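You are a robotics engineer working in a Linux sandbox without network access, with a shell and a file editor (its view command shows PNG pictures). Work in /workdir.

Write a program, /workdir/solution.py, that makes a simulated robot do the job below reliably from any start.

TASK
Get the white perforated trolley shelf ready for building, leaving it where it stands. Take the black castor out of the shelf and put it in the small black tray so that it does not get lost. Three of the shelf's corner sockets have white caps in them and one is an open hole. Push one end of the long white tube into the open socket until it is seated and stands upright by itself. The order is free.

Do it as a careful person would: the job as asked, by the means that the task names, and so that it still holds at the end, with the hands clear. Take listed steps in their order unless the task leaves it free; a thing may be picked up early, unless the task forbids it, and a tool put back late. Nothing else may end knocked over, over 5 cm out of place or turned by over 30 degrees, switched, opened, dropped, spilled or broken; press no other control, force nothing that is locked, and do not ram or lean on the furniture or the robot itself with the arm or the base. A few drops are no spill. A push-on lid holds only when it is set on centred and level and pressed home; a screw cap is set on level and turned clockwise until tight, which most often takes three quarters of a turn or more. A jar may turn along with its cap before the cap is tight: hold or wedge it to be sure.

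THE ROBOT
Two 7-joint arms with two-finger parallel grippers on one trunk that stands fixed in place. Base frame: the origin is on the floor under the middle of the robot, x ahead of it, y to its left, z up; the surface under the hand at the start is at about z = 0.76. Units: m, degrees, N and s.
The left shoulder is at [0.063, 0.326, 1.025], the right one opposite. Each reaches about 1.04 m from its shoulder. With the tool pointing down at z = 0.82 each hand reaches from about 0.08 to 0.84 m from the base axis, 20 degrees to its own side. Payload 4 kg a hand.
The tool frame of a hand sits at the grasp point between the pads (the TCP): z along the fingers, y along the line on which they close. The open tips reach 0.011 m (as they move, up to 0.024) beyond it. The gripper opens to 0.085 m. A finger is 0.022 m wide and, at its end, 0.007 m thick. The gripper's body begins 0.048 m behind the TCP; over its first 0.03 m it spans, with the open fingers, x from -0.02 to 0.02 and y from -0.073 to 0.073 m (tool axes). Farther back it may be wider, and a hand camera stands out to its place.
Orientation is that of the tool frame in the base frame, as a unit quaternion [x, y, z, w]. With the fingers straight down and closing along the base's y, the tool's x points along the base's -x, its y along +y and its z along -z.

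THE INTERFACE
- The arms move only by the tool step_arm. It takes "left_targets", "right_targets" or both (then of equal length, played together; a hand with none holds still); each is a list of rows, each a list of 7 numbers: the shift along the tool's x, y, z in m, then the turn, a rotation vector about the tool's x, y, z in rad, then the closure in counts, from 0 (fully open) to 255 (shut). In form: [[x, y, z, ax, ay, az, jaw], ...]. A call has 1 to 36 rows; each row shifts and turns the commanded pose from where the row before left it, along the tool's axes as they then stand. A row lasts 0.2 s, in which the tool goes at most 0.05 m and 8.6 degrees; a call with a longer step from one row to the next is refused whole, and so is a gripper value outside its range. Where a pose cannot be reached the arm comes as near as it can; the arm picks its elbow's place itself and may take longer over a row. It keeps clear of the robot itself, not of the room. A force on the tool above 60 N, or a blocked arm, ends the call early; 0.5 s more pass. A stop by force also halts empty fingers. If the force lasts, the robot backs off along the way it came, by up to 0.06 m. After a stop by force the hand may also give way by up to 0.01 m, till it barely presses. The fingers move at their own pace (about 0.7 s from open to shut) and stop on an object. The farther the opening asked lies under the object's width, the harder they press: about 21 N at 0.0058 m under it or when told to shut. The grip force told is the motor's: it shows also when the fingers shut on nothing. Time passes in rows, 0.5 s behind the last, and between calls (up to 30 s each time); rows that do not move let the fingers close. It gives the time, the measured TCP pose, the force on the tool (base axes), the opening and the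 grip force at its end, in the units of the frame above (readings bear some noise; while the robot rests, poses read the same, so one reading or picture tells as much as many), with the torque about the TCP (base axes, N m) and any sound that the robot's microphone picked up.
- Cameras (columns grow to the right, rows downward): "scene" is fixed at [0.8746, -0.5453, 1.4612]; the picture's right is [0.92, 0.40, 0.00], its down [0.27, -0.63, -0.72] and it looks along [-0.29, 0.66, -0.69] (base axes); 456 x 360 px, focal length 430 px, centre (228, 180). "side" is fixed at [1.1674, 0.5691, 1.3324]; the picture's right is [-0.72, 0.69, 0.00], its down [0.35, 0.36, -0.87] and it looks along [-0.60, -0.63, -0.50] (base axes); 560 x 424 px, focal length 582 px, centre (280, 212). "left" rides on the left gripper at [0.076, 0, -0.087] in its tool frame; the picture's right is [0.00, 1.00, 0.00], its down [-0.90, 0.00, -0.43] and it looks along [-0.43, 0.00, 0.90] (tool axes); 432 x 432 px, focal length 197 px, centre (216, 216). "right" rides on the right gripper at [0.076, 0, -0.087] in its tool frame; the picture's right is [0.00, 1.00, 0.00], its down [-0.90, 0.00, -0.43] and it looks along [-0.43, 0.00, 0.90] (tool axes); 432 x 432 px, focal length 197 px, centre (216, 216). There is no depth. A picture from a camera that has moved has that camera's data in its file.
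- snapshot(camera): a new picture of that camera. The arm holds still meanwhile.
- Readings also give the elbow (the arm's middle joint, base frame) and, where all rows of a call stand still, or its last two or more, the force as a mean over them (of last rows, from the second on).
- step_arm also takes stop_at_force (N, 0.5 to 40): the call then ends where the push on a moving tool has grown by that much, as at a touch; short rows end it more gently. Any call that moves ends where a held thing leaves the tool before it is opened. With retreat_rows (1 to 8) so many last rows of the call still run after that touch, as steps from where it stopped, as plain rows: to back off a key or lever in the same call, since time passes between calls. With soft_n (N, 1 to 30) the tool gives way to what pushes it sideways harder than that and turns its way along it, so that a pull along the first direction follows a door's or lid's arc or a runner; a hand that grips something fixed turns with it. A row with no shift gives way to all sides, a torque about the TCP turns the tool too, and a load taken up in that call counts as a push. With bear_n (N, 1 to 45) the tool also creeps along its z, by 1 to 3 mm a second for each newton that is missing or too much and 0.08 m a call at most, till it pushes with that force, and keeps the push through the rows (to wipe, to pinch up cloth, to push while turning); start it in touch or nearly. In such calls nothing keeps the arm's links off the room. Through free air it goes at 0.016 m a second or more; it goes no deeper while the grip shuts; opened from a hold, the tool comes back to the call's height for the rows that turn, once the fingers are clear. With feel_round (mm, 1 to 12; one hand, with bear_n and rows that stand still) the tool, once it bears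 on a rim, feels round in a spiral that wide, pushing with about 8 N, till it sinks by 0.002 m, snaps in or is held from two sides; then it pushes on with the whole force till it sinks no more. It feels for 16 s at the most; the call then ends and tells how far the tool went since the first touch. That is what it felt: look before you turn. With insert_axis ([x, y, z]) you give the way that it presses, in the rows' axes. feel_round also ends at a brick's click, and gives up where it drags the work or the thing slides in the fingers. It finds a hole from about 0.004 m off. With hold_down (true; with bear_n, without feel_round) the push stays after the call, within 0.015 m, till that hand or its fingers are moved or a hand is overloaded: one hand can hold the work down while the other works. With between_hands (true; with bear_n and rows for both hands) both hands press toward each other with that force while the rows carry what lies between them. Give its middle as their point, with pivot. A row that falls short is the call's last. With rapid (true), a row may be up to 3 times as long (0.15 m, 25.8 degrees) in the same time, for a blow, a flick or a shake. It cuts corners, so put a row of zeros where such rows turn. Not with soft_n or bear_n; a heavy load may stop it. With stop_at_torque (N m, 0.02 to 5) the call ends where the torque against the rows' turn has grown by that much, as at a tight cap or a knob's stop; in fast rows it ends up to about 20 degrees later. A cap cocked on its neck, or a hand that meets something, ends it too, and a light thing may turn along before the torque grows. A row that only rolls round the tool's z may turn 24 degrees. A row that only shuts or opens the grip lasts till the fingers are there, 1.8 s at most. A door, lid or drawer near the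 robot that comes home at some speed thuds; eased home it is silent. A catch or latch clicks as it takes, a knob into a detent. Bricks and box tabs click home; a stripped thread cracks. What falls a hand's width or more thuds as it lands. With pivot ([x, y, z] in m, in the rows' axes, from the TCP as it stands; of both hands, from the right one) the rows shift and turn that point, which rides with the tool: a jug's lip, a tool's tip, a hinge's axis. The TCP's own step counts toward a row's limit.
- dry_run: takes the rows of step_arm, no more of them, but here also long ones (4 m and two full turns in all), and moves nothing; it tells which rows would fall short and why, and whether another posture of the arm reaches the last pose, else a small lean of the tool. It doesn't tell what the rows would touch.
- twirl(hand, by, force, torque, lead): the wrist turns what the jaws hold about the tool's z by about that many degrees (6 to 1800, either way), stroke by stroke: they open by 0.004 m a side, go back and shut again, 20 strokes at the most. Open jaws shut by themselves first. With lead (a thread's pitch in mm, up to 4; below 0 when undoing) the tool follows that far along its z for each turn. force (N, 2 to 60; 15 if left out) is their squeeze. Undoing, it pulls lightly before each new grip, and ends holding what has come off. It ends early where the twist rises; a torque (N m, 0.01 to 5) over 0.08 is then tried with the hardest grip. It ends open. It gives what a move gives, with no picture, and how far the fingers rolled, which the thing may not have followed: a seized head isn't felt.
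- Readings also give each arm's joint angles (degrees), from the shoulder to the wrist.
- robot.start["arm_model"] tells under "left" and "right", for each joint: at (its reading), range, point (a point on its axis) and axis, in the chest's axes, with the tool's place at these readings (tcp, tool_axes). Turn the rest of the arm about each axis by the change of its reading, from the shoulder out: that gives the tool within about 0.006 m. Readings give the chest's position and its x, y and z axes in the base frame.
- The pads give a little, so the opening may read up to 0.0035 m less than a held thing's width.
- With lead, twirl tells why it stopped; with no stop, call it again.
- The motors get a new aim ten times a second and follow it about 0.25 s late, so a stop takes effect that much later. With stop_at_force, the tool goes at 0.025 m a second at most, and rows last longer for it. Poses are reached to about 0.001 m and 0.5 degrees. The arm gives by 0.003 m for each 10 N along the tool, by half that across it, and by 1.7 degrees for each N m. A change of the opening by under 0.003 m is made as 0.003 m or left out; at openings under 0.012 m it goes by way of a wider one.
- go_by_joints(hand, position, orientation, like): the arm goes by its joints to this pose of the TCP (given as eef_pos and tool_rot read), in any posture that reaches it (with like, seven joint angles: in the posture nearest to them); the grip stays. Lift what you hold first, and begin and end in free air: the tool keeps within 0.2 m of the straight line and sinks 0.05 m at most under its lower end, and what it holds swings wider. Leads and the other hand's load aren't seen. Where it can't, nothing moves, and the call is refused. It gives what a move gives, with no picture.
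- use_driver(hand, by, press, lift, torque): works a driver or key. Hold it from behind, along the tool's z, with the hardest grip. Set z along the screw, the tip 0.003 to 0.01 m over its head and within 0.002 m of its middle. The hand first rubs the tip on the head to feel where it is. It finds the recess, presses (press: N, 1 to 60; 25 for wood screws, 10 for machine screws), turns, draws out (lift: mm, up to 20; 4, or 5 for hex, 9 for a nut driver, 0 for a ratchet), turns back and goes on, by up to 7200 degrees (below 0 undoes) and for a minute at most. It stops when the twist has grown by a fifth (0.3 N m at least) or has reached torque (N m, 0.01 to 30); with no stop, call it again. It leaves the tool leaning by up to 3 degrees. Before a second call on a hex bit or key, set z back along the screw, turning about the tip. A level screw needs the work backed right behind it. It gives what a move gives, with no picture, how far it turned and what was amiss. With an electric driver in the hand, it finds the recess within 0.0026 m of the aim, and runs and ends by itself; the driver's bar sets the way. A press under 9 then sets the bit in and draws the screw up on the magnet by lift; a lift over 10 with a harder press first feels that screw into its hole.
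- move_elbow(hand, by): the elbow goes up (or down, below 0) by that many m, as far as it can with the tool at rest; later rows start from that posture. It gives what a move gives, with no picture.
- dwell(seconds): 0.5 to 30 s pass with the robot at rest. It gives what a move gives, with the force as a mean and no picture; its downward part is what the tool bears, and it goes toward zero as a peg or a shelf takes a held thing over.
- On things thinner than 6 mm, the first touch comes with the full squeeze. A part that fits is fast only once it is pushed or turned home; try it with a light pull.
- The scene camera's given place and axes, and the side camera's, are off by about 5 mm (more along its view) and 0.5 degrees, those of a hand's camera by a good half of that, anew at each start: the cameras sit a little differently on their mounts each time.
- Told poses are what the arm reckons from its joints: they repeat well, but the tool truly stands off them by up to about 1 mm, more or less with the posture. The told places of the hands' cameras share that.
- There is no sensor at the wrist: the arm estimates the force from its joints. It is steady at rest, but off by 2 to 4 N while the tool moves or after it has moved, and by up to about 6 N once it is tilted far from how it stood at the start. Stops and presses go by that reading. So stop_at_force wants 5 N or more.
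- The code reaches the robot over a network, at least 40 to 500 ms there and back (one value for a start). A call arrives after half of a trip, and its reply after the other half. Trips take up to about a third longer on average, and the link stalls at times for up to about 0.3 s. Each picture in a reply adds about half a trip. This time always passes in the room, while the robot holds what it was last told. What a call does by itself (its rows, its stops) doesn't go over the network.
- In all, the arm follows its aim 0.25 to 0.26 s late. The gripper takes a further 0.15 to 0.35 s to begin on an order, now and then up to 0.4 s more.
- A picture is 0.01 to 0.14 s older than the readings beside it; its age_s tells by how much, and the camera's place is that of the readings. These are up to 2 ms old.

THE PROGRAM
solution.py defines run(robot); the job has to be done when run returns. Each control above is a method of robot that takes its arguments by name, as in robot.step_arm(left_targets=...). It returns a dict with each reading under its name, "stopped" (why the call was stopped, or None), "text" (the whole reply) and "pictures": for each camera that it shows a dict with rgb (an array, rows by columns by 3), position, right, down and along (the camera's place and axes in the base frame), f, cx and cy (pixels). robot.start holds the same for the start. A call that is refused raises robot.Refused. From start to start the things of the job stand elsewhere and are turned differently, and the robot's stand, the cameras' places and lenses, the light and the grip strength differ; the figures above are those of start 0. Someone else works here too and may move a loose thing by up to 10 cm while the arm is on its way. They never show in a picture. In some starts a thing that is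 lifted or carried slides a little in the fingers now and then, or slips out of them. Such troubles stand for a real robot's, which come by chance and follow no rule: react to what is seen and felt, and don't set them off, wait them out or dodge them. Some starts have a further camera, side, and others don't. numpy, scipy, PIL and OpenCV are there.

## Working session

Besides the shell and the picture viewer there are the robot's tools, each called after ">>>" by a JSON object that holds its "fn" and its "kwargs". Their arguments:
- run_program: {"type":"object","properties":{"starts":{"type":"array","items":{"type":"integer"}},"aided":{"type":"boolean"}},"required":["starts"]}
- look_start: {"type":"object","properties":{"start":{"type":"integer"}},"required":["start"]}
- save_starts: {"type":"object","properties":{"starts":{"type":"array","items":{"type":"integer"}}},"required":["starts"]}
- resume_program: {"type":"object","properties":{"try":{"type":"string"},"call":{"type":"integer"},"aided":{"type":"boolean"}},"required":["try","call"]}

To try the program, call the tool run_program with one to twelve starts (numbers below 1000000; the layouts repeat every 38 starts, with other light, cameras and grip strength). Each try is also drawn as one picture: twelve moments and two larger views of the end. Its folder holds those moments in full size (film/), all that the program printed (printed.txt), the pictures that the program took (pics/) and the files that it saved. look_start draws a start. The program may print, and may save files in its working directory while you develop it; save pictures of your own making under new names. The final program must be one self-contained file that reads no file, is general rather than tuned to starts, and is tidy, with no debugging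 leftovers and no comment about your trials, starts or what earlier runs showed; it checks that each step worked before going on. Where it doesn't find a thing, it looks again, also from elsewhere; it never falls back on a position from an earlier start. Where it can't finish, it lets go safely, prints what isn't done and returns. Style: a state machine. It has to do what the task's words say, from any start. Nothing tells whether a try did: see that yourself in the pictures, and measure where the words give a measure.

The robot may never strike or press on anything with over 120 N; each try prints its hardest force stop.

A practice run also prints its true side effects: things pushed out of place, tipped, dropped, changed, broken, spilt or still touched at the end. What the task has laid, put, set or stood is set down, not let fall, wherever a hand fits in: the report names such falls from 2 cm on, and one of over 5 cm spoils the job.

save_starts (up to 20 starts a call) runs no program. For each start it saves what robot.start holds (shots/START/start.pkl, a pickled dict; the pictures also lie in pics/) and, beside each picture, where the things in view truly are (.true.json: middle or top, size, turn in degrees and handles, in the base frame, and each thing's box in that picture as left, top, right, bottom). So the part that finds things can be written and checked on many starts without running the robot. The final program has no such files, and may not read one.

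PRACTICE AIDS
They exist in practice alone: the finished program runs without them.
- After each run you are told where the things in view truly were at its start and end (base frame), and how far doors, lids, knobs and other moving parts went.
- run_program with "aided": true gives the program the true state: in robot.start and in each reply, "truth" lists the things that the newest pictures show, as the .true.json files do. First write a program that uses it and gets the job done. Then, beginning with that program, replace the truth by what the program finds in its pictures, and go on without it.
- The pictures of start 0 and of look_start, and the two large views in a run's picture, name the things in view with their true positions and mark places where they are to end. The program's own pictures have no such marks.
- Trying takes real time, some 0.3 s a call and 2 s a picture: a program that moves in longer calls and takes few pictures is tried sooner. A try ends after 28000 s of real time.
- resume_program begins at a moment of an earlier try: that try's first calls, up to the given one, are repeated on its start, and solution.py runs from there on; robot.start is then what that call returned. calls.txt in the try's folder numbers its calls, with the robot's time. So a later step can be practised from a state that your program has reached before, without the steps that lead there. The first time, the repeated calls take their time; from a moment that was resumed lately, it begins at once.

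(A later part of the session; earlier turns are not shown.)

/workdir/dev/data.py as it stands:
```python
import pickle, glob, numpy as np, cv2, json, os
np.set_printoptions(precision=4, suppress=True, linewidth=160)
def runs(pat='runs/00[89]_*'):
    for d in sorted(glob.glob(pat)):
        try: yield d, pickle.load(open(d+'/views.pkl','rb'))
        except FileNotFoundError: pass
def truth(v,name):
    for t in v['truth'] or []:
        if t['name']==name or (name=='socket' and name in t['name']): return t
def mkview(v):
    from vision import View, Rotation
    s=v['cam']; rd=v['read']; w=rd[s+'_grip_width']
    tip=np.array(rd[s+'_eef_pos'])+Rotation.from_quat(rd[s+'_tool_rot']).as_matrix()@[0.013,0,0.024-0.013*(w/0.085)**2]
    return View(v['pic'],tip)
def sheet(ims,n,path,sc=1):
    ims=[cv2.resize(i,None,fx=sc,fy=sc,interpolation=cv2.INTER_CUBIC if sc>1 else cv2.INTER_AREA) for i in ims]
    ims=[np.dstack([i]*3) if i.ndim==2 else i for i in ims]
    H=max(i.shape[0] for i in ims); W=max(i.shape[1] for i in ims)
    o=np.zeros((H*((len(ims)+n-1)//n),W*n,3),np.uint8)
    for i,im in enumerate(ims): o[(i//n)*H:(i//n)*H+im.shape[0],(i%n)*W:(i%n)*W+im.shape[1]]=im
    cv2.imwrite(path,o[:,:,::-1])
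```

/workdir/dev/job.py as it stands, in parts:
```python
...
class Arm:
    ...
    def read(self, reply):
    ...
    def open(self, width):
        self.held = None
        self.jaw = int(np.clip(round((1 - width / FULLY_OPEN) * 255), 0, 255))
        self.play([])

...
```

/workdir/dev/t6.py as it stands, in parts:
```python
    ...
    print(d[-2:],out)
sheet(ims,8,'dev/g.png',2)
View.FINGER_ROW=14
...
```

View /workdir/runs/010_start43/film.png

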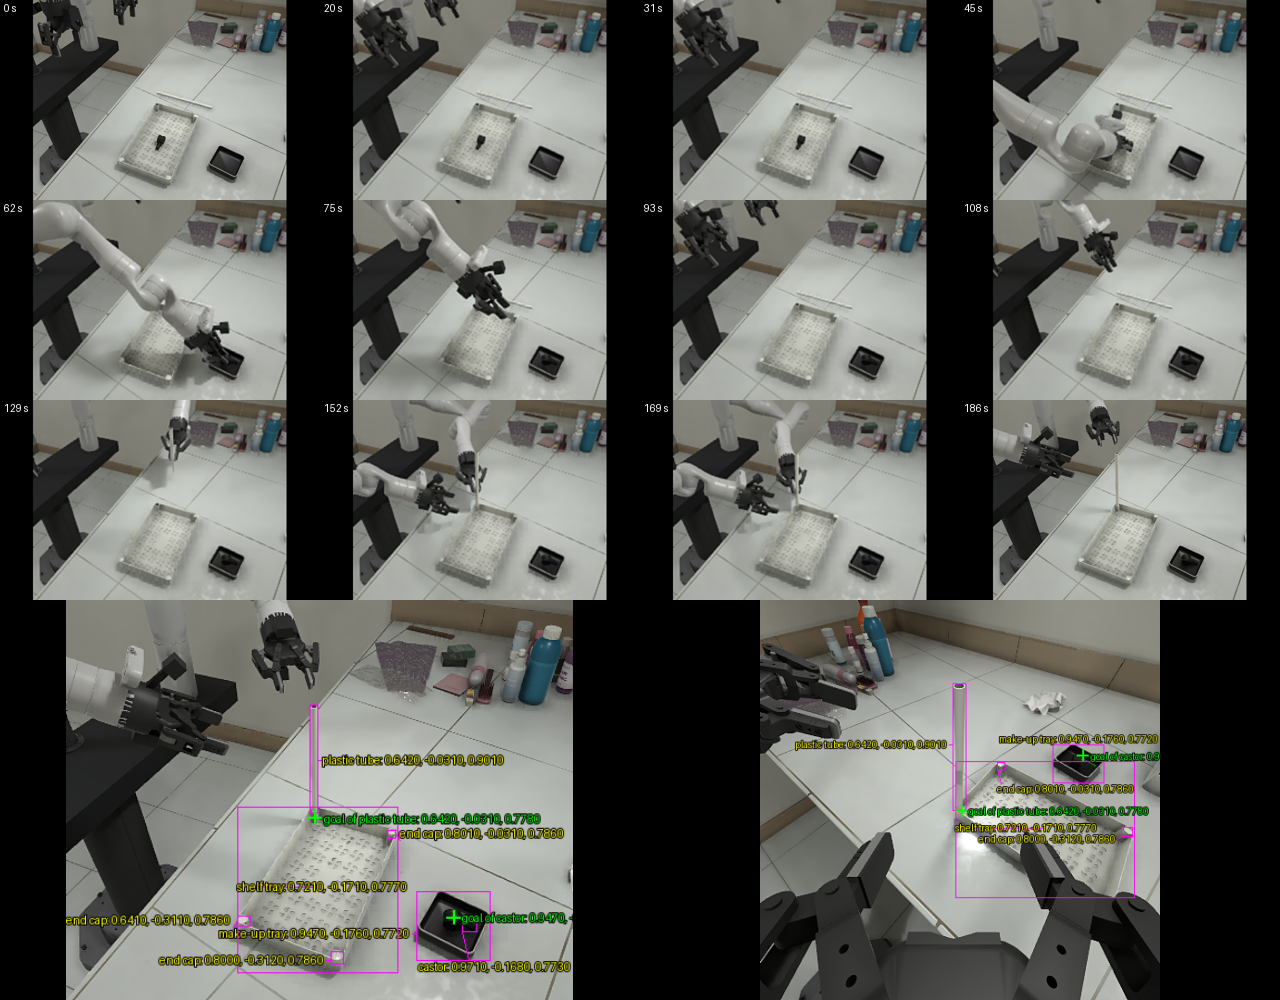

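>>> {"fn": "run_program", "kwargs": {"starts": [100,101,102,103,104,105,106,107,108,109,110,111]}}

```text
start 100: the program ran to its end; ended at 152 s after 70 calls; force stops 0; side effects: none; picture: runs/011_start100/film.png
truly, at the start (base frame, m): castor middle [0.72, -0.104, 0.77], turned -90.0 degrees; make-up tray middle [0.941, -0.11, 0.772], turned -43.0 degrees; plastic tube middle [0.72, 0.17, 0.766], turned 89.0 degrees; single tray near right corner socket top [0.641, 0.07, 0.778], turned -90.0 degrees; end cap middle [0.641, -0.21, 0.786], turned -90.0 degrees; end cap middle [0.799, 0.07, 0.786], turned -90.0 degrees; first castor wheel middle [0.72, -0.076, 0.779], turned to -94.9 degrees (shut 0.0, open 360.0); first castor swivel middle [0.72, -0.082, 0.777], turned to 0.0 degrees (shut 0.0, open 360.0); shelf tray middle [0.72, -0.07, 0.777], turned -90.0 degrees
truly, at the end (base frame, m): castor middle [0.966, -0.109, 0.773], turned 10.0 degrees; make-up tray middle [0.941, -0.11, 0.772], turned -43.0 degrees; plastic tube middle [0.64, 0.071, 0.901], turned -45.0 degrees; single tray near right corner socket top [0.64, 0.071, 0.778], turned -90.0 degrees; end cap middle [0.64, -0.21, 0.786], turned -83.0 degrees; shelf tray middle [0.719, -0.07, 0.777], turned -90.0 degrees; end cap middle [0.799, 0.071, 0.786], turned -83.0 degrees; end cap middle [0.799, -0.21, 0.786], turned -97.0 degrees
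truly, parts that move: first castor wheel turns from 0 (shut) to 360 (open) degrees: -94.9 at the start, -246.5 to -94.9 on the way, -245.5 at the end; first castor swivel turns from 0 (shut) to 360 (open) degrees: 0 at the start, -1.9 to 0 on the way, -1.7 at the end
The castor is in the tray.
The tube stands in the socket.

start 101: the program ran to its end; ended at 170 s after 70 calls; force stops 0; side effects: none; picture: runs/011_start101/film.png
truly, at the start (base frame, m): castor middle [0.67, -0.154, 0.77], turned -90.0 degrees; make-up tray middle [0.862, -0.046, 0.772], turned -139.0 degrees; plastic tube middle [0.67, 0.12, 0.766], turned 89.0 degrees; single tray near right corner socket top [0.591, 0.02, 0.778], turned -90.0 degrees; end cap middle [0.591, -0.26, 0.786], turned -90.0 degrees; first castor wheel middle [0.67, -0.126, 0.779], turned to -94.9 degrees (shut 0.0, open 360.0); first castor swivel middle [0.67, -0.132, 0.777], turned to 0.0 degrees (shut 0.0, open 360.0); shelf tray middle [0.67, -0.12, 0.777], turned -90.0 degrees
truly, at the end (base frame, m): castor middle [0.884, -0.042, 0.773], turned 16.0 degrees; make-up tray middle [0.862, -0.046, 0.772], turned -139.0 degrees; plastic tube middle [0.59, 0.02, 0.901], turned -50.0 degrees; single tray near right corner socket top [0.59, 0.02, 0.778], turned -90.0 degrees; shelf tray middle [0.67, -0.12, 0.777], turned -90.0 degrees; end cap middle [0.59, -0.261, 0.786], turned -83.0 degrees; end cap middle [0.75, 0.02, 0.786], turned -96.0 degrees; end cap middle [0.749, -0.261, 0.786], turned -83.0 degrees; first castor wheel middle [0.857, -0.052, 0.78], turned to -246.0 degrees (shut 0.0, open 360.0); first castor swivel middle [0.863, -0.05, 0.779], turned to -1.5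 degrees (shut 0.0, open 360.0)
truly, parts that move: first castor wheel turns from 0 (shut) to 360 (open) degrees: -94.9 at the start, -246.7 to -94.9 on the way, -246 at the end; first castor swivel turns from 0 (shut) to 360 (open) degrees: 0 at the start, -1.5 to 0 on the way, -1.5 at the end
The castor is in the tray.
The tube stands in the socket.

start 102: the program ran to its end; ended at 164 s after 74 calls; force stops 0; side effects: none; picture: runs/011_start102/film.png
truly, at the start (base frame, m): castor middle [0.72, -0.154, 0.77], turned -90.0 degrees; make-up tray middle [0.875, -0.224, 0.772], turned 11.0 degrees; plastic tube middle [0.72, 0.12, 0.766], turned 89.0 degrees; single tray near right corner socket top [0.641, 0.02, 0.778], turned -90.0 degrees; end cap middle [0.641, -0.26, 0.786], turned -90.0 degrees; first castor swivel middle [0.72, -0.132, 0.777], turned to 0.0 degrees (shut 0.0, open 360.0); first castor wheel middle [0.72, -0.126, 0.779], turned to -94.9 degrees (shut 0.0, open 360.0); shelf tray middle [0.72, -0.12, 0.777], turned -90.0 degrees; end cap middle [0.799, -0.26, 0.786], turned -90.0 degrees; end cap middle [0.799, 0.02, 0.786], turned -90.0 degrees
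truly, at the end (base frame, m): castor middle [0.901, -0.224, 0.773], turned 5.0 degrees; make-up tray middle [0.875, -0.224, 0.772], turned 11.0 degrees; plastic tube middle [0.64, 0.02, 0.901], turned -49.0 degrees; single tray near right corner socket top [0.64, 0.02, 0.778], turned -90.0 degrees; end cap middle [0.64, -0.261, 0.786], turned -83.0 degrees; shelf tray middle [0.72, -0.12, 0.777], turned -90.0 degrees; end cap middle [0.799, 0.02, 0.786], turned -83.0 degrees; end cap middle [0.8, -0.26, 0.786], turned -96.0 degrees; first castor wheel middle [0.873, -0.227, 0.78], turned to -243.7 degrees (shut 0.0, open 360.0); first castor swivel middle [0.879, -0.227, 0.779], turned to -0.9 degrees (shut 0.0, open 360.0)
truly, parts that move: first castor swivel turns from 0 (shut) to 360 (open) degrees: 0 at the start, -0.9 to 0.3 on the way, -0.9 at the end; first castor wheel turns from 0 (shut) to 360 (open) degrees: -94.9 at the start, -246.1 to -93.1 on the way, -243.7 at the end
The castor is in the tray.
The tube stands in the socket.

start 103: the program ran to its end; ended at 149 s after 69 calls; force stops 0; side effects: none; picture: runs/011_start103/film.png
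truly, at the start (base frame, m): castor middle [0.67, -0.154, 0.77], turned -90.0 degrees; make-up tray middle [0.844, -0.131, 0.772], turned -69.0 degrees; plastic tube middle [0.67, 0.12, 0.766], turned 89.0 degrees; single tray near right corner socket top [0.591, 0.02, 0.778], turned -90.0 degrees; end cap middle [0.591, -0.26, 0.786], turned -90.0 degrees; first castor swivel middle [0.67, -0.132, 0.777], turned to 0.0 degrees (shut 0.0, open 360.0); first castor wheel middle [0.67, -0.126, 0.779], turned to -94.9 degrees (shut 0.0, open 360.0); shelf tray middle [0.67, -0.12, 0.777], turned -90.0 degrees; end cap middle [0.749, -0.26, 0.786], turned -90.0 degrees; end cap middle [0.749, 0.02, 0.786], turned -90.0 degrees
truly, at the end (base frame, m): castor middle [0.864, -0.121, 0.773], turned 12.0 degrees; make-up tray middle [0.844, -0.131, 0.772], turned -69.0 degrees; plastic tube middle [0.592, 0.019, 0.901], turned -51.0 degrees; single tray near right corner socket top [0.592, 0.019, 0.778], turned -90.0 degrees; shelf tray middle [0.671, -0.122, 0.777], turned -90.0 degrees; end cap middle [0.591, -0.261, 0.786], turned -96.0 degrees; end cap middle [0.751, 0.018, 0.786], turned -96.0 degrees; end cap middle [0.75, -0.262, 0.786], turned -97.0 degrees; first castor wheel middle [0.836, -0.129, 0.78], turned to -243.5 degrees (shut 0.0, open 360.0); first castor swivel middle [0.842, -0.127, 0.779], turned to -1.0 degrees (shut 0.0, open 360.0)
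truly, parts that move: first castor swivel turns from 0 (shut) to 360 (open) degrees: 0 at the start, -1 to 0 on the way, -1 at the end; first castor wheel turns from 0 (shut) to 360 (open) degrees: -94.9 at the start, -243.7 to -93 on the way, -243.5 at the end
The castor is in the tray.
The tube stands in the socket.

start 104: the program ran to its end; ended at 152 s after 69 calls; force stops 0; side effects: none; picture: runs/011_start104/film.png
truly, at the start (base frame, m): castor middle [0.72, -0.154, 0.77], turned -90.0 degrees; make-up tray middle [0.929, -0.158, 0.772], turned 38.0 degrees; plastic tube middle [0.72, 0.12, 0.766], turned 89.0 degrees; single tray near right corner socket top [0.641, 0.02, 0.778], turned -90.0 degrees; end cap middle [0.641, -0.26, 0.786], turned -90.0 degrees; first castor swivel middle [0.72, -0.132, 0.777], turned to 0.0 degrees (shut 0.0, open 360.0); first castor wheel middle [0.72, -0.126, 0.779], turned to -94.9 degrees (shut 0.0, open 360.0); shelf tray middle [0.72, -0.12, 0.777], turned -90.0 degrees; end cap middle [0.799, -0.26, 0.786], turned -90.0 degrees
truly, at the end (base frame, m): castor middle [0.951, -0.155, 0.773], turned 7.0 degrees; make-up tray middle [0.929, -0.158, 0.772], turned 38.0 degrees; plastic tube middle [0.641, 0.022, 0.901], turned -48.0 degrees; single tray near right corner socket top [0.641, 0.022, 0.778], turned -90.0 degrees; end cap middle [0.639, -0.259, 0.786], turned -84.0 degrees; shelf tray middle [0.72, -0.119, 0.777], turned -90.0 degrees; end cap middle [0.8, 0.021, 0.786], turned -84.0 degrees; end cap middle [0.799, -0.259, 0.786], turned -97.0 degrees
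truly, parts that move: first castor swivel turns from 0 (shut) to 360 (open) degrees: 0 at the start, -2.1 to 0 on the way, -2.1 at the end; first castor wheel turns from 0 (shut) to 360 (open) degrees: -94.9 at the start, -244.7 to -94.4 on the way, -243.8 at the end
The castor is in the tray.
The tube stands in the socket.

start 105: the program ran to its end; ended at 156 s after 73 calls; force stops 0; side effects: none; picture: runs/011_start105/film.png
truly, at the start (base frame, m): castor middle [0.72, -0.154, 0.77], turned -90.0 degrees; make-up tray middle [0.885, -0.132, 0.772], turned 174.0 degrees; plastic tube middle [0.72, 0.12, 0.766], turned 89.0 degrees; single tray near right corner socket top [0.641, 0.02, 0.778], turned -90.0 degrees; end cap middle [0.641, -0.26, 0.786], turned -90.0 degrees; first castor swivel middle [0.72, -0.132, 0.777], turned to 0.0 degrees (shut 0.0, open 360.0); first castor wheel middle [0.72, -0.126, 0.779], turned to -94.9 degrees (shut 0.0, open 360.0); shelf tray middle [0.72, -0.12, 0.777], turned -90.0 degrees; end cap middle [0.799, -0.26, 0.786], turned -90.0 degrees
truly, at the end (base frame, m): castor middle [0.906, -0.132, 0.773], turned 8.0 degrees; make-up tray middle [0.885, -0.132, 0.772], turned 174.0 degrees; plastic tube middle [0.64, 0.02, 0.901], turned -47.0 degrees; single tray near right corner socket top [0.64, 0.02, 0.778], turned -90.0 degrees; end cap middle [0.64, -0.26, 0.786], turned -83.0 degrees; shelf tray middle [0.72, -0.12, 0.777], turned -90.0 degrees; end cap middle [0.8, 0.02, 0.786], turned -83.0 degrees; end cap middle [0.799, -0.26, 0.786], turned -83.0 degrees; first castor wheel middle [0.878, -0.139, 0.78], turned to -247.9 degrees (shut 0.0, open 360.0); first castor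 swivel middle [0.884, -0.138, 0.779], turned to -2.9 degrees (shut 0.0, open 360.0)
truly, parts that move: first castor swivel turns from 0 (shut) to 360 (open) degrees: 0 at the start, -2.9 to 1.2 on the way, -2.9 at the end; first castor wheel turns from 0 (shut) to 360 (open) degrees: -94.9 at the start, -248.6 to -94.9 on the way, -247.9 at the end
The castor is in the tray.
The tube stands in the socket.

start 106: the program ran to its end; ended at 158 s after 70 calls; force stops 0; side effects: none; picture: runs/011_start106/film.png
truly, at the start (base frame, m): castor middle [0.62, -0.154, 0.77], turned -90.0 degrees; make-up tray middle [0.789, -0.178, 0.772], turned 9.0 degrees; plastic tube middle [0.62, 0.12, 0.766], turned 89.0 degrees; single tray near right corner socket top [0.541, 0.02, 0.778], turned -90.0 degrees; end cap middle [0.541, -0.26, 0.786], turned -90.0 degrees; first castor swivel middle [0.62, -0.132, 0.777], turned to 0.0 degrees (shut 0.0, open 360.0); first castor wheel middle [0.62, -0.126, 0.779], turned to -94.9 degrees (shut 0.0, open 360.0); shelf tray middle [0.62, -0.12, 0.777], turned -90.0 degrees; end cap middle [0.699, -0.26, 0.786], turned -90.0 degrees; end cap middle [0.699, 0.02, 0.786], turned -90.0 degrees
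truly, at the end (base frame, m): castor middle [0.81, -0.172, 0.773], turned 9.0 degrees; make-up tray middle [0.789, -0.178, 0.772], turned 9.0 degrees; plastic tube middle [0.541, 0.02, 0.901], turned -52.0 degrees; single tray near right corner socket top [0.541, 0.02, 0.778], turned -90.0 degrees; shelf tray middle [0.62, -0.12, 0.777], turned -90.0 degrees; end cap middle [0.7, 0.02, 0.786], turned -96.0 degrees; end cap middle [0.54, -0.26, 0.786], turned -96.0 degrees; end cap middle [0.699, -0.261, 0.786], turned -97.0 degrees; first castor wheel middle [0.782, -0.178, 0.78], turned to -245.1 degrees (shut 0.0, open 360.0); first castor swivel middle [0.788, -0.177, 0.779], turned to -1.3 degrees (shut 0.0, open 360.0)
truly, parts that move: first castor swivel turns from 0 (shut) to 360 (open) degrees: 0 at the start, -1.4 to 0 on the way, -1.3 at the end; first castor wheel turns from 0 (shut) to 360 (open) degrees: -94.9 at the start, -247.6 to -94.8 on the way, -245.1 at the end
The castor is in the tray.
The tube stands in the socket.

start 107: the program ran to its end; ended at 169 s after 87 calls; force stops 0; side effects: none; picture: runs/011_start107/film.png
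truly, at the start (base frame, m): castor middle [0.72, -0.204, 0.77], turned -90.0 degrees; make-up tray middle [0.949, -0.083, 0.772], turned 6.0 degrees; plastic tube middle [0.72, 0.07, 0.766], turned 89.0 degrees; single tray near right corner socket top [0.64, -0.03, 0.778], turned -90.0 degrees; end cap middle [0.641, -0.31, 0.786], turned -90.0 degrees; first castor wheel middle [0.72, -0.176, 0.779], turned to -94.9 degrees (shut 0.0, open 360.0); first castor swivel middle [0.72, -0.182, 0.777], turned to 0.0 degrees (shut 0.0, open 360.0); shelf tray middle [0.72, -0.17, 0.777], turned -90.0 degrees; end cap middle [0.799, -0.31, 0.786], turned -90.0 degrees; end cap middle [0.799, -0.03, 0.786], turned -90.0 degrees
truly, at the end (base frame, m): castor middle [0.972, -0.077, 0.773], turned 15.0 degrees; make-up tray middle [0.949, -0.083, 0.772], turned 6.0 degrees; plastic tube middle [0.64, -0.03, 0.901], turned -52.0 degrees; single tray near right corner socket top [0.64, -0.03, 0.778], turned -90.0 degrees; end cap middle [0.64, -0.31, 0.786], turned -83.0 degrees; shelf tray middle [0.72, -0.17, 0.777], turned -90.0 degrees; end cap middle [0.799, -0.03, 0.786], turned -83.0 degrees; end cap middle [0.799, -0.31, 0.786], turned -83.0 degrees
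truly, parts that move: first castor wheel turns from 0 (shut) to 360 (open) degrees: -94.9 at the start, -247.8 to -94.3 on the way, -247.8 at the end; first castor swivel turns from 0 (shut) to 360 (open) degrees: 0 at the start, -0.3 to 0.6 on the way, -0.3 at the end
The castor is in the tray.
The tube stands in the socket.

start 108: the program ran to its end; ended at 154 s after 75 calls; force stops 0; side effects: none; picture: runs/011_start108/film.png
truly, at the start (base frame, m): castor middle [0.62, -0.104, 0.77], turned -90.0 degrees; make-up tray middle [0.78, 0.03, 0.772], turned 165.0 degrees; plastic tube middle [0.62, 0.17, 0.766], turned 89.0 degrees; single tray near right corner socket top [0.541, 0.07, 0.778], turned -90.0 degrees; end cap middle [0.541, -0.21, 0.786], turned -90.0 degrees; first castor swivel middle [0.62, -0.082, 0.777], turned to 0.0 degrees (shut 0.0, open 360.0); first castor wheel middle [0.62, -0.076, 0.779], turned to -94.9 degrees (shut 0.0, open 360.0); shelf tray middle [0.62, -0.07, 0.777], turned -90.0 degrees; end cap middle [0.699, -0.21, 0.786], turned -90.0 degrees; end cap middle [0.699, 0.07, 0.786], turned -90.0 degrees; slim lipstick cap middle [0.886, -0.293, 0.828], turned 170.0 degrees; lipstick cap middle [0.887, -0.269, 0.816], turned 172.0 degrees; lipstick cap middle [0.888, -0.244, 0.806], turned 174.0 degrees
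truly, at the end (base frame, m): castor middle [0.762, 0.035, 0.773], turned 157.0 degrees; make-up tray middle [0.78, 0.03, 0.772], turned 165.0 degrees; plastic tube middle [0.54, 0.07, 0.901], turned -48.0 degrees; single tray near right corner socket top [0.54, 0.07, 0.778], turned -90.0 degrees; shelf tray middle [0.619, -0.07, 0.777], turned -90.0 degrees; end cap middle [0.699, 0.071, 0.786], turned -83.0 degrees; end cap middle [0.54, -0.21, 0.786], turned -83.0 degrees; first castor swivel middle [0.783, 0.026, 0.779], turned to -0.4 degrees (shut 0.0, open 360.0); end cap middle [0.699, -0.21, 0.786], turned -96.0 degrees; first castor wheel middle [0.789, 0.024, 0.78], turned to -244.1 degrees (shut 0.0, open 360.0)
truly, parts that move: first castor swivel turns from 0 (shut) to 360 (open) degrees: 0 at the start, -0.4 to 0 on the way, -0.4 at the end; first castor wheel turns from 0 (shut) to 360 (open) degrees: -94.9 at the start, -245.7 to -94.3 on the way, -244.1 at the end
The castor is in the tray.
The tube stands in the socket.

start 109: the program ran to its end; ended at 201 s after 86 calls; force stops 0; side effects: none; picture: runs/011_start109/film.png
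truly, at the start (base frame, m): castor middle [0.67, -0.154, 0.77], turned -90.0 degrees; make-up tray middle [0.869, 0.037, 0.772], turned -32.0 degrees; plastic tube middle [0.67, 0.12, 0.766], turned 89.0 degrees; single tray near right corner socket top [0.591, 0.02, 0.778], turned -90.0 degrees; end cap middle [0.591, -0.26, 0.786], turned -90.0 degrees; first castor swivel middle [0.67, -0.132, 0.777], turned to 0.0 degrees (shut 0.0, open 360.0); first castor wheel middle [0.67, -0.126, 0.779], turned to -94.9 degrees (shut 0.0, open 360.0); shelf tray middle [0.67, -0.12, 0.777], turned -90.0 degrees; end cap middle [0.749, -0.26, 0.786], turned -90.0 degrees; end cap middle [0.749, 0.02, 0.786], turned -90.0 degrees
truly, at the end (base frame, m): castor middle [0.854, 0.04, 0.773], turned 161.0 degrees; make-up tray middle [0.869, 0.037, 0.772], turned -32.0 degrees; plastic tube middle [0.591, 0.02, 0.901], turned -51.0 degrees; single tray near right corner socket top [0.591, 0.02, 0.778], turned -90.0 degrees; shelf tray middle [0.671, -0.121, 0.777], turned -90.0 degrees; end cap middle [0.59, -0.261, 0.786], turned -96.0 degrees; end cap middle [0.751, 0.019, 0.786], turned -96.0 degrees; end cap middle [0.75, -0.261, 0.786], turned -97.0 degrees; first castor swivel middle [0.875, 0.032, 0.779], turned to 0.2 degrees (shut 0.0, open 360.0); first castor wheel middle [0.881, 0.03, 0.78], turned to -247.9 degrees (shut 0.0, open 360.0)
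truly, parts that move: first castor swivel turns from 0 (shut) to 360 (open) degrees: 0 at the start, -0.6 to 0.2 on the way, 0.2 at the end; first castor wheel turns from 0 (shut) to 360 (open) degrees: -94.9 at the start, -264.5 to -94.9 on the way, -247.9 at the end
The castor did not come to lie in the tray.
The castor did not come to lie in the tray.
The castor is in the tray.
The tube stands in the socket.

start 110: the program ran to its end; ended at 170 s after 89 calls; force stops 0; side effects: none; picture: runs/011_start110/film.png
truly, at the start (base frame, m): castor middle [0.62, -0.204, 0.77], turned -90.0 degrees; make-up tray middle [0.839, 0.064, 0.772], turned 52.0 degrees; plastic tube middle [0.62, 0.07, 0.766], turned 89.0 degrees; single tray near right corner socket top [0.54, -0.03, 0.778], turned -90.0 degrees; end cap middle [0.541, -0.31, 0.786], turned -90.0 degrees; first castor wheel middle [0.62, -0.176, 0.779], turned to -94.9 degrees (shut 0.0, open 360.0); first castor swivel middle [0.62, -0.182, 0.777], turned to 0.0 degrees (shut 0.0, open 360.0); shelf tray middle [0.62, -0.17, 0.777], turned -90.0 degrees; end cap middle [0.699, -0.03, 0.786], turned -90.0 degrees; end cap middle [0.699, -0.31, 0.786], turned -90.0 degrees
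truly, at the end (base frame, m): castor middle [0.824, 0.067, 0.773], turned 163.0 degrees; make-up tray middle [0.839, 0.064, 0.772], turned 52.0 degrees; plastic tube middle [0.541, -0.031, 0.901], turned -57.0 degrees; single tray near right corner socket top [0.541, -0.031, 0.778], turned -90.0 degrees; shelf tray middle [0.62, -0.171, 0.777], turned -90.0 degrees; end cap middle [0.541, -0.311, 0.786], turned -83.0 degrees; end cap middle [0.7, -0.031, 0.786], turned -83.0 degrees; end cap middle [0.7, -0.311, 0.786], turned -97.0 degrees; first castor swivel middle [0.845, 0.06, 0.779], turned to 0.7 degrees (shut 0.0, open 360.0); first castor wheel middle [0.851, 0.058, 0.78], turned to -244.7 degrees (shut 0.0, open 360.0)
truly, parts that move: first castor wheel turns from 0 (shut) to 360 (open) degrees: -94.9 at the start, -247.8 to -94.8 on the way, -244.7 at the end; first castor swivel turns from 0 (shut) to 360 (open) degrees: 0 at the start, -0.4 to 0.7 on the way, 0.7 at the end
The castor is in the tray.
The tube stands in the socket.

start 111: the program ran to its end; ended at 155 s after 70 calls; force stops 0; side effects: none; picture: runs/011_start111/film.png
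truly, at the start (base frame, m): castor middle [0.62, -0.104, 0.77], turned -90.0 degrees; make-up tray middle [0.847, 0.114, 0.772], turned 64.0 degrees; plastic tube middle [0.62, 0.17, 0.766], turned 89.0 degrees; single tray near right corner socket top [0.541, 0.07, 0.778], turned -90.0 degrees; end cap middle [0.541, -0.21, 0.786], turned -90.0 degrees; first castor wheel middle [0.62, -0.076, 0.779], turned to -94.9 degrees (shut 0.0, open 360.0); first castor swivel middle [0.62, -0.082, 0.777], turned to 0.0 degrees (shut 0.0, open 360.0); shelf tray middle [0.62, -0.07, 0.777], turned -90.0 degrees; end cap middle [0.699, 0.07, 0.786], turned -90.0 degrees; end cap middle [0.699, -0.21, 0.786], turned -90.0 degrees
truly, at the end (base frame, m): castor middle [0.831, 0.115, 0.773], turned 165.0 degrees; make-up tray middle [0.847, 0.114, 0.772], turned 64.0 degrees; plastic tube middle [0.541, 0.071, 0.901], turned -47.0 degrees; single tray near right corner socket top [0.541, 0.071, 0.778], turned -90.0 degrees; shelf tray middle [0.62, -0.069, 0.777], turned -90.0 degrees; end cap middle [0.7, 0.071, 0.786], turned -84.0 degrees; end cap middle [0.539, -0.209, 0.786], turned -84.0 degrees; end cap middle [0.699, -0.21, 0.786], turned -97.0 degrees; first castor swivel middle [0.853, 0.109, 0.779], turned to 0.5 degrees (shut 0.0, open 360.0); first castor wheel middle [0.859, 0.107, 0.78], turned to -242.0 degrees (shut 0.0, open 360.0)
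truly, parts that move: first castor wheel turns from 0 (shut) to 360 (open) degrees: -94.9 at the start, -245.8 to -91.6 on the way, -242 at the end; first castor swivel turns from 0 (shut) to 360 (open) degrees: 0 at the start, 0 to 0.5 on the way, 0.5 at the end
The castor is in the tray.
The tube stands in the socket.
```

```bash
cd /workdir; sed -n '/^take_castor/,/^find_tube/p' runs/011_start109/detail.txt | cut -c1-130; cat > dev/margins.py <<'E'
import sys,glob,re
for d in sorted(glob.glob(sys.argv[1])):
    t=open(d+'/detail.txt').read()
    sc=lambda n:[round(float(x),2) for x in re.findall(n+r' \w+\(.*?score=([\d.]+)',t)]
    seat=t[t.rfind('seat_tube'):t.rfind('check_tube')]
    F=[float(re.search(r'F\[.*?(-?[\d.]+) *\]',l).group(1)) for l in seat.split('\n') if 'F[' in l]
    Z=[float(re.search(r'\[.*?([\d.]+) *\]',l).group(1)) for l in seat.split('\n') if 'F[' in l]
    g=re.findall(r'g([\d.]+)',seat)
    print(d[-3:],'sh',sc('find_shelf'),'tr',sc('find_tray'),[round(float(x),2) for x in re.findall(r'tray_match ([\d.]+)',t)],'tu',sc('find_tube'),'trace',min(sc('trace_tube')[1:] or [0]),'end',[x[:5] for x in re.findall(r'find_tube_end (\S+)',t)],'g',g[:1],'F',[round(f) for f in F],'dz',round((Z[0]-min(Z))*1000,1) if Z else None)
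E
python dev/margins.py 'runs/011_*'; grep -h "^take" runs/011*/detail.txt | sed 's/t=[0-9.]* //' | paste - - | cut -c1-200
```

```text
take_castor t=28.3 {'arm': 'left', 'pitch': 55.0, 'stem_ahead': 1.0}
       l [ 0.6736 -0.0445  0.8538] F[ 1.  -4.8  3.2] w0.0851 g0.1  
   find_castor Castor(wheel=array([ 0.6672, -0.1287,  0.779 ]), stem=-89.33605023334077, width=0.02507943641629584)
       l [ 0.6736 -0.0444  0.854 ] F[ 0.7 -4.2  2.6] w0.0493 g0.0  
       l [ 0.6669 -0.123   0.8375] F[ 1.8 -2.   1.7] w0.0493 g0.2  
       l [ 0.6672 -0.1222  0.7916] F[ 1.4 -1.7  2.1] w0.0493 g0.1  
       l [ 0.6673 -0.1222  0.7919] F[ 1.3 -1.8  2.2] w0.024 g43.7  
       l [ 0.6676 -0.1232  0.8727] F[ 1.3 -1.3  0.2] w0.024 g43.8  
carry_castor t=44.2 
       l [0.7522 0.0768 0.8767] F[ 0.8 -3.   0.8] w0.0237 g43.8  
   find_tray Tray(centre=array([0.8721, 0.0335, 0.772 ]), yaw=np.float64(60.0), score=0.8752012882447665)
lay_castor t=47.8 
       l [0.8471 0.0427 0.8311] F[ 0.5 -0.7  0.4] w0.0237 g44.1  
       l [0.8781 0.0311 0.7953] F[ 0.6 -0.2  1.7] w0.0237 g43.8  
       l [0.8789 0.0308 0.7953] F[ 0.1 -0.2  2.1] w0.0237 g43.6 stopped in row 10 (left hand): the force on the tool changed by as
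     tray_match 0.5207100591715976
       l [0.8783 0.0309 0.873 ] F[ 0.2 -1.3 -0.1] w0.0237 g44.2  
carry_castor t=62.3 
       l [0.7525 0.0774 0.8774] F[ 2.1 -1.6  0.8] w0.0237 g43.6  
   find_tray Tray(centre=array([0.872 , 0.0337, 0.772 ]), yaw=np.float64(52.5), score=0.8723832528180354)
lay_castor t=64.7 
       l [0.848  0.0423 0.8308] F[-1.9 -0.2  1.4] w0.0237 g43.4  
       l [0.878  0.0314 0.7976] F[ 1.4 -0.8  3.3] w0.0237 g43.6  
       l [0.8809 0.0305 0.7979] F[ 1.2 -1.7  1.3] w0.0237 g43.8 stopped in row 11 (left hand): the force on the tool changed by as
     tray_match 0.5165289256198347
       l [0.8814 0.0301 0.8722] F[-0.7 -1.  -1.2] w0.0237 g43.5  
carry_castor t=79.4 
       l [0.7528 0.0772 0.8779] F[ 0.1 -1.6 -1.3] w0.0237 g43.6  
   find_tray Tray(centre=array([0.8721, 0.0334, 0.772 ]), yaw=np.float64(52.5), score=0.8753046303818034)
lay_castor t=81.8 
       l [0.8477 0.0426 0.831 ] F[ 1.  -2.1 -0.1] w0.0237 g44.1  
       l [0.8781 0.0313 0.7979] F[ 1.6 -1.5  5. ] w0.0237 g44.0  
       l [0.8789 0.0309 0.7981] F[ 0.6 -1.1  2.6] w0.0237 g43.0 stopped in row 10 (left hand): the force on the tool changed by as
     tray_match 0.5596026490066225
       l [0.8778 0.0316 0.7973] F[ 0.2 -2.2  0. ] w0.0403 g0.1  
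       l [0.8776 0.0314 0.8574] F[ 0.  -0.5  0.2] w0.0403 g0.0  
check_tray t=97.4 
       l [0.753  0.0769 0.8774] F[-0.8 -1.3 -0.3] w0.0403 g0.0  
   find_tray Tray(centre=array([0.872 , 0.0335, 0.772 ]), yaw=np.float64(60.0), score=0.877221324717286)
     tray_is_filled True
       l [0.7528 0.0767 0.9774] F[ 0.5 -0.1 -2. ] w0.0403 g0.1  
choose t=102.1 
find_tube t=102.1 
100 sh [0.85, 0.86] tr [0.93, 0.85, 0.86] [0.87] tu [0.9, 0.71] trace 0.56 end ['0.079', '0.079', '0.079'] g ['28.5'] F [0, 2, 6, 9, 15, 21, 26, 3] dz 7.5
101 sh [1.09, 1.04] tr [0.86, 0.87, 0.87] [0.89] tu [0.92, 0.57] trace 0.76 end ['0.086', '0.086', '0.089'] g ['25.8'] F [-4, -4, 0, 2, 9, 14, 20, 23, 2] dz 12.2
102 sh [1.08, 1.1] tr [0.84, 0.87, 0.88] [0.89] tu [0.93, 0.53] trace 0.82 end ['0.085', '0.086', '0.085', '0.085', '0.085'] g ['34.8'] F [3, 6, 9, 15, 20, 25, 31, 8] dz 6.6
103 sh [1.06, 1.07] tr [0.9, 0.87, 0.86] [0.85] tu [0.93, 0.58] trace 0.69 end ['0.085', '0.086', '0.087'] g ['37.0'] F [0, 3, 6, 10, 16, 22, 27, 5] dz 8.1
104 sh [0.82, 0.84] tr [0.88, 0.87, 0.87] [0.89] tu [0.91, 0.54] trace 0.61 end ['0.083', '0.083', '0.082'] g ['20.6'] F [1, 1, 5, 10, 16, 20, 21, 15, 5] dz 20.2
105 sh [0.96, 0.99] tr [0.9, 0.89, 0.9] [0.87] tu [0.89, 0.61] trace 0.49 end ['0.082', '0.081', '0.081', '0.083'] g ['27.0'] F [-5, -4, -1, 2, 7, 12, 17, 19, 18, -3] dz 16.8
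106 sh [1.12, 1.1] tr [0.89, 0.88, 0.88] [0.91] tu [0.88, 0.67] trace 0.68 end ['0.087', '0.087', '0.087'] g ['19.7'] F [1, 5, 9, 15, 22, 27, 6] dz 6.3
107 sh [0.87, 0.86] tr [0.87, 0.86, 0.86] [0.91] tu [0.93, 0.63] trace 0.64 end ['0.077', '0.074', '0.073', '0.073'] g ['24.0'] F [4, 6, 10, 14, 19, 24, 21, 23, 20, 7] dz 21.8
108 sh [1.13, 1.13] tr [0.9, 0.89, 0.88] [0.75] tu [0.92, 0.61] trace 0.64 end ['0.084', '0.087', '0.087', '0.086'] g ['38.0'] F [0, 4, 7, 13, 18, 25, 24, 24, 24, 3] dz 18.3
109 sh [1.1, 1.11] tr [0.89, 0.88, 0.87, 0.88, 0.88] [0.52, 0.52, 0.56] tu [0.92, 0.61] trace 0.73 end ['0.077', '0.074', '0.074', '0.075'] g ['43.8'] F [1, 5, 9, 15, 20, 26, 32, 5] dz 5.7
110 sh [1.11, 1.09] tr [0.9, 0.89, 0.89] [0.57] tu [0.94, 0.57] trace 0.82 end ['0.084', '0.086', '0.087', '0.086', '0.086'] g ['28.6'] F [2, 6, 10, 14, 20, 27, 28, 4] dz 8.9
111 sh [1.16, 1.16] tr [0.9, 0.86, 0.86] [0.72] tu [0.91, 0.69] trace 0.75 end ['0.071', '0.073', '0.071'] g ['30.7'] F [3, 6, 10, 16, 22, 29, 34, 6] dz 7.3
take_castor {'arm': 'right', 'pitch': 45.0, 'stem_ahead': 0.0}	take_tube {'arm': 'left', 'yaw': -0.5, 'approach': -44.0, 'radius': 0.6}
take_castor {'arm': 'right', 'pitch': 55.0, 'stem_ahead': 0.0}	take_tube {'arm': 'left', 'yaw': 359.0, 'approach': -50.3, 'radius': 0.6}
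take_castor {'arm': 'right', 'pitch': 55.0, 'stem_ahead': 0.0}	take_tube {'arm': 'left', 'yaw': 359.0, 'approach': -48.1, 'radius': 0.6}
take_castor {'arm': 'right', 'pitch': 55.0, 'stem_ahead': 0.0}	take_tube {'arm': 'left', 'yaw': 0.0, 'approach': -50.2, 'radius': 0.6}
take_castor {'arm': 'right', 'pitch': 55.0, 'stem_ahead': 0.0}	take_tube {'arm': 'left', 'yaw': 0.0, 'approach': -47.9, 'radius': 0.6}
take_castor {'arm': 'right', 'pitch': 55.0, 'stem_ahead': 0.0}	take_tube {'arm': 'left', 'yaw': -0.5, 'approach': -47.8, 'radius': 0.6}
take_castor {'arm': 'right', 'pitch': 55.0, 'stem_ahead': 0.0}	take_tube {'arm': 'left', 'yaw': 0.0, 'approach': -52.7, 'radius': 0.6}
take_castor {'arm': 'right', 'pitch': 45.0, 'stem_ahead': 0.0}	take_tube {'arm': 'left', 'yaw': 359.0, 'approach': -51.7, 'radius': 0.6}
take_castor {'arm': 'left', 'pitch': 55.0, 'stem_ahead': 1.0}	take_tube {'arm': 'left', 'yaw': -0.5, 'approach': -48.2, 'radius': 0.6}
take_castor {'arm': 'left', 'pitch': 55.0, 'stem_ahead': 1.0}	take_tube {'arm': 'left', 'yaw': 359.0, 'approach': -50.3, 'radius': 0.6}
take_castor {'arm': 'left', 'pitch': 55.0, 'stem_ahead': 1.0}	take_tube {'arm': 'left', 'yaw': 359.5, 'approach': -56.7, 'radius': 0.6}
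take_castor {'arm': 'left', 'pitch': 55.0, 'stem_ahead': 1.0}	take_tube {'arm': 'left', 'yaw': -0.5, 'approach': -48.2, 'radius': 0.6}
```

```bash
cd /workdir; cat > dev/s3.py <<'E'
import sys; sys.path.insert(0,'dev')
from data import *
# usage: s3.py ncols scale rows run:state:index ...
n=int(sys.argv[1]); sc=float(sys.argv[2]); rows=int(sys.argv[3]); ims=[]
for a in sys.argv[4:]:
    r,st,ix=a.split(':'); d=sorted(glob.glob(f'runs/*_start{r}'))[-1] if '_' not in r else 'runs/'+r
    V=[v for v in pickle.load(open(d+'/log.pkl','rb')) if v.get('state')==st]
    for i in (range(len(V)) if ix=='*' else map(int,ix.split(','))):
        im=V[i]['pic']['rgb'][:rows].copy(); cv2.putText(im,f'{r} {st} {i}',(5,20),0,0.6,(255,0,0),2); ims.append(im)
sheet(ims,n,'dev/g.png',sc)
E
python dev/s3.py 4 0.95 300 109:lay_castor:0 110:lay_castor:0 100:lay_castor:0 109:carry_castor:0 102:take_tube:0 111:take_tube:0 102:find_tube:0,1 105:align_tube:0,1 105:check_tube:0,1; grep trace_tube runs/011_start105/detail.txt | cut -c1-150
```

```text
     trace_tube Line(point=array([0.7588, 0.1173, 0.7661]), axis=array([ 0.9997, -0.0242,  0.0001]), score=0.49989619851112366)
     trace_tube Line(point=array([0.6424, 0.0197, 0.9177]), axis=array([-0.0013, -0.0066, -1.    ]), score=0.9191522598266602)
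     trace_tube Line(point=array([0.6454, 0.0177, 0.9177]), axis=array([ 0.0026, -0.0031, -1.    ]), score=0.7218182682991028)
     trace_tube Line(point=array([0.6385, 0.0203, 0.8982]), axis=array([-0.0016, -0.0069, -1.    ]), score=0.9482682943344116)
     trace_tube Line(point=array([0.6415, 0.0181, 0.8983]), axis=array([-0.0052, -0.0029, -1.    ]), score=0.7097979784011841)
     trace_tube Line(point=array([0.6398, 0.0205, 0.897 ]), axis=array([-0.0091, -0.0064, -0.9999]), score=0.9321991205215454)
     trace_tube Line(point=array([0.6426, 0.0184, 0.897 ]), axis=array([-0.0052, -0.0029, -1.    ]), score=0.7107309103012085)
     trace_tube Line(point=array([0.6417, 0.0177, 0.8544]), axis=array([-0.0026, -0.0124, -0.9999]), score=0.4928876459598541)
     trace_tube Line(point=array([0.6383, 0.0193, 0.8544]), axis=array([ 0.0155,  0.004 , -0.9999]), score=0.875339150428772)
```

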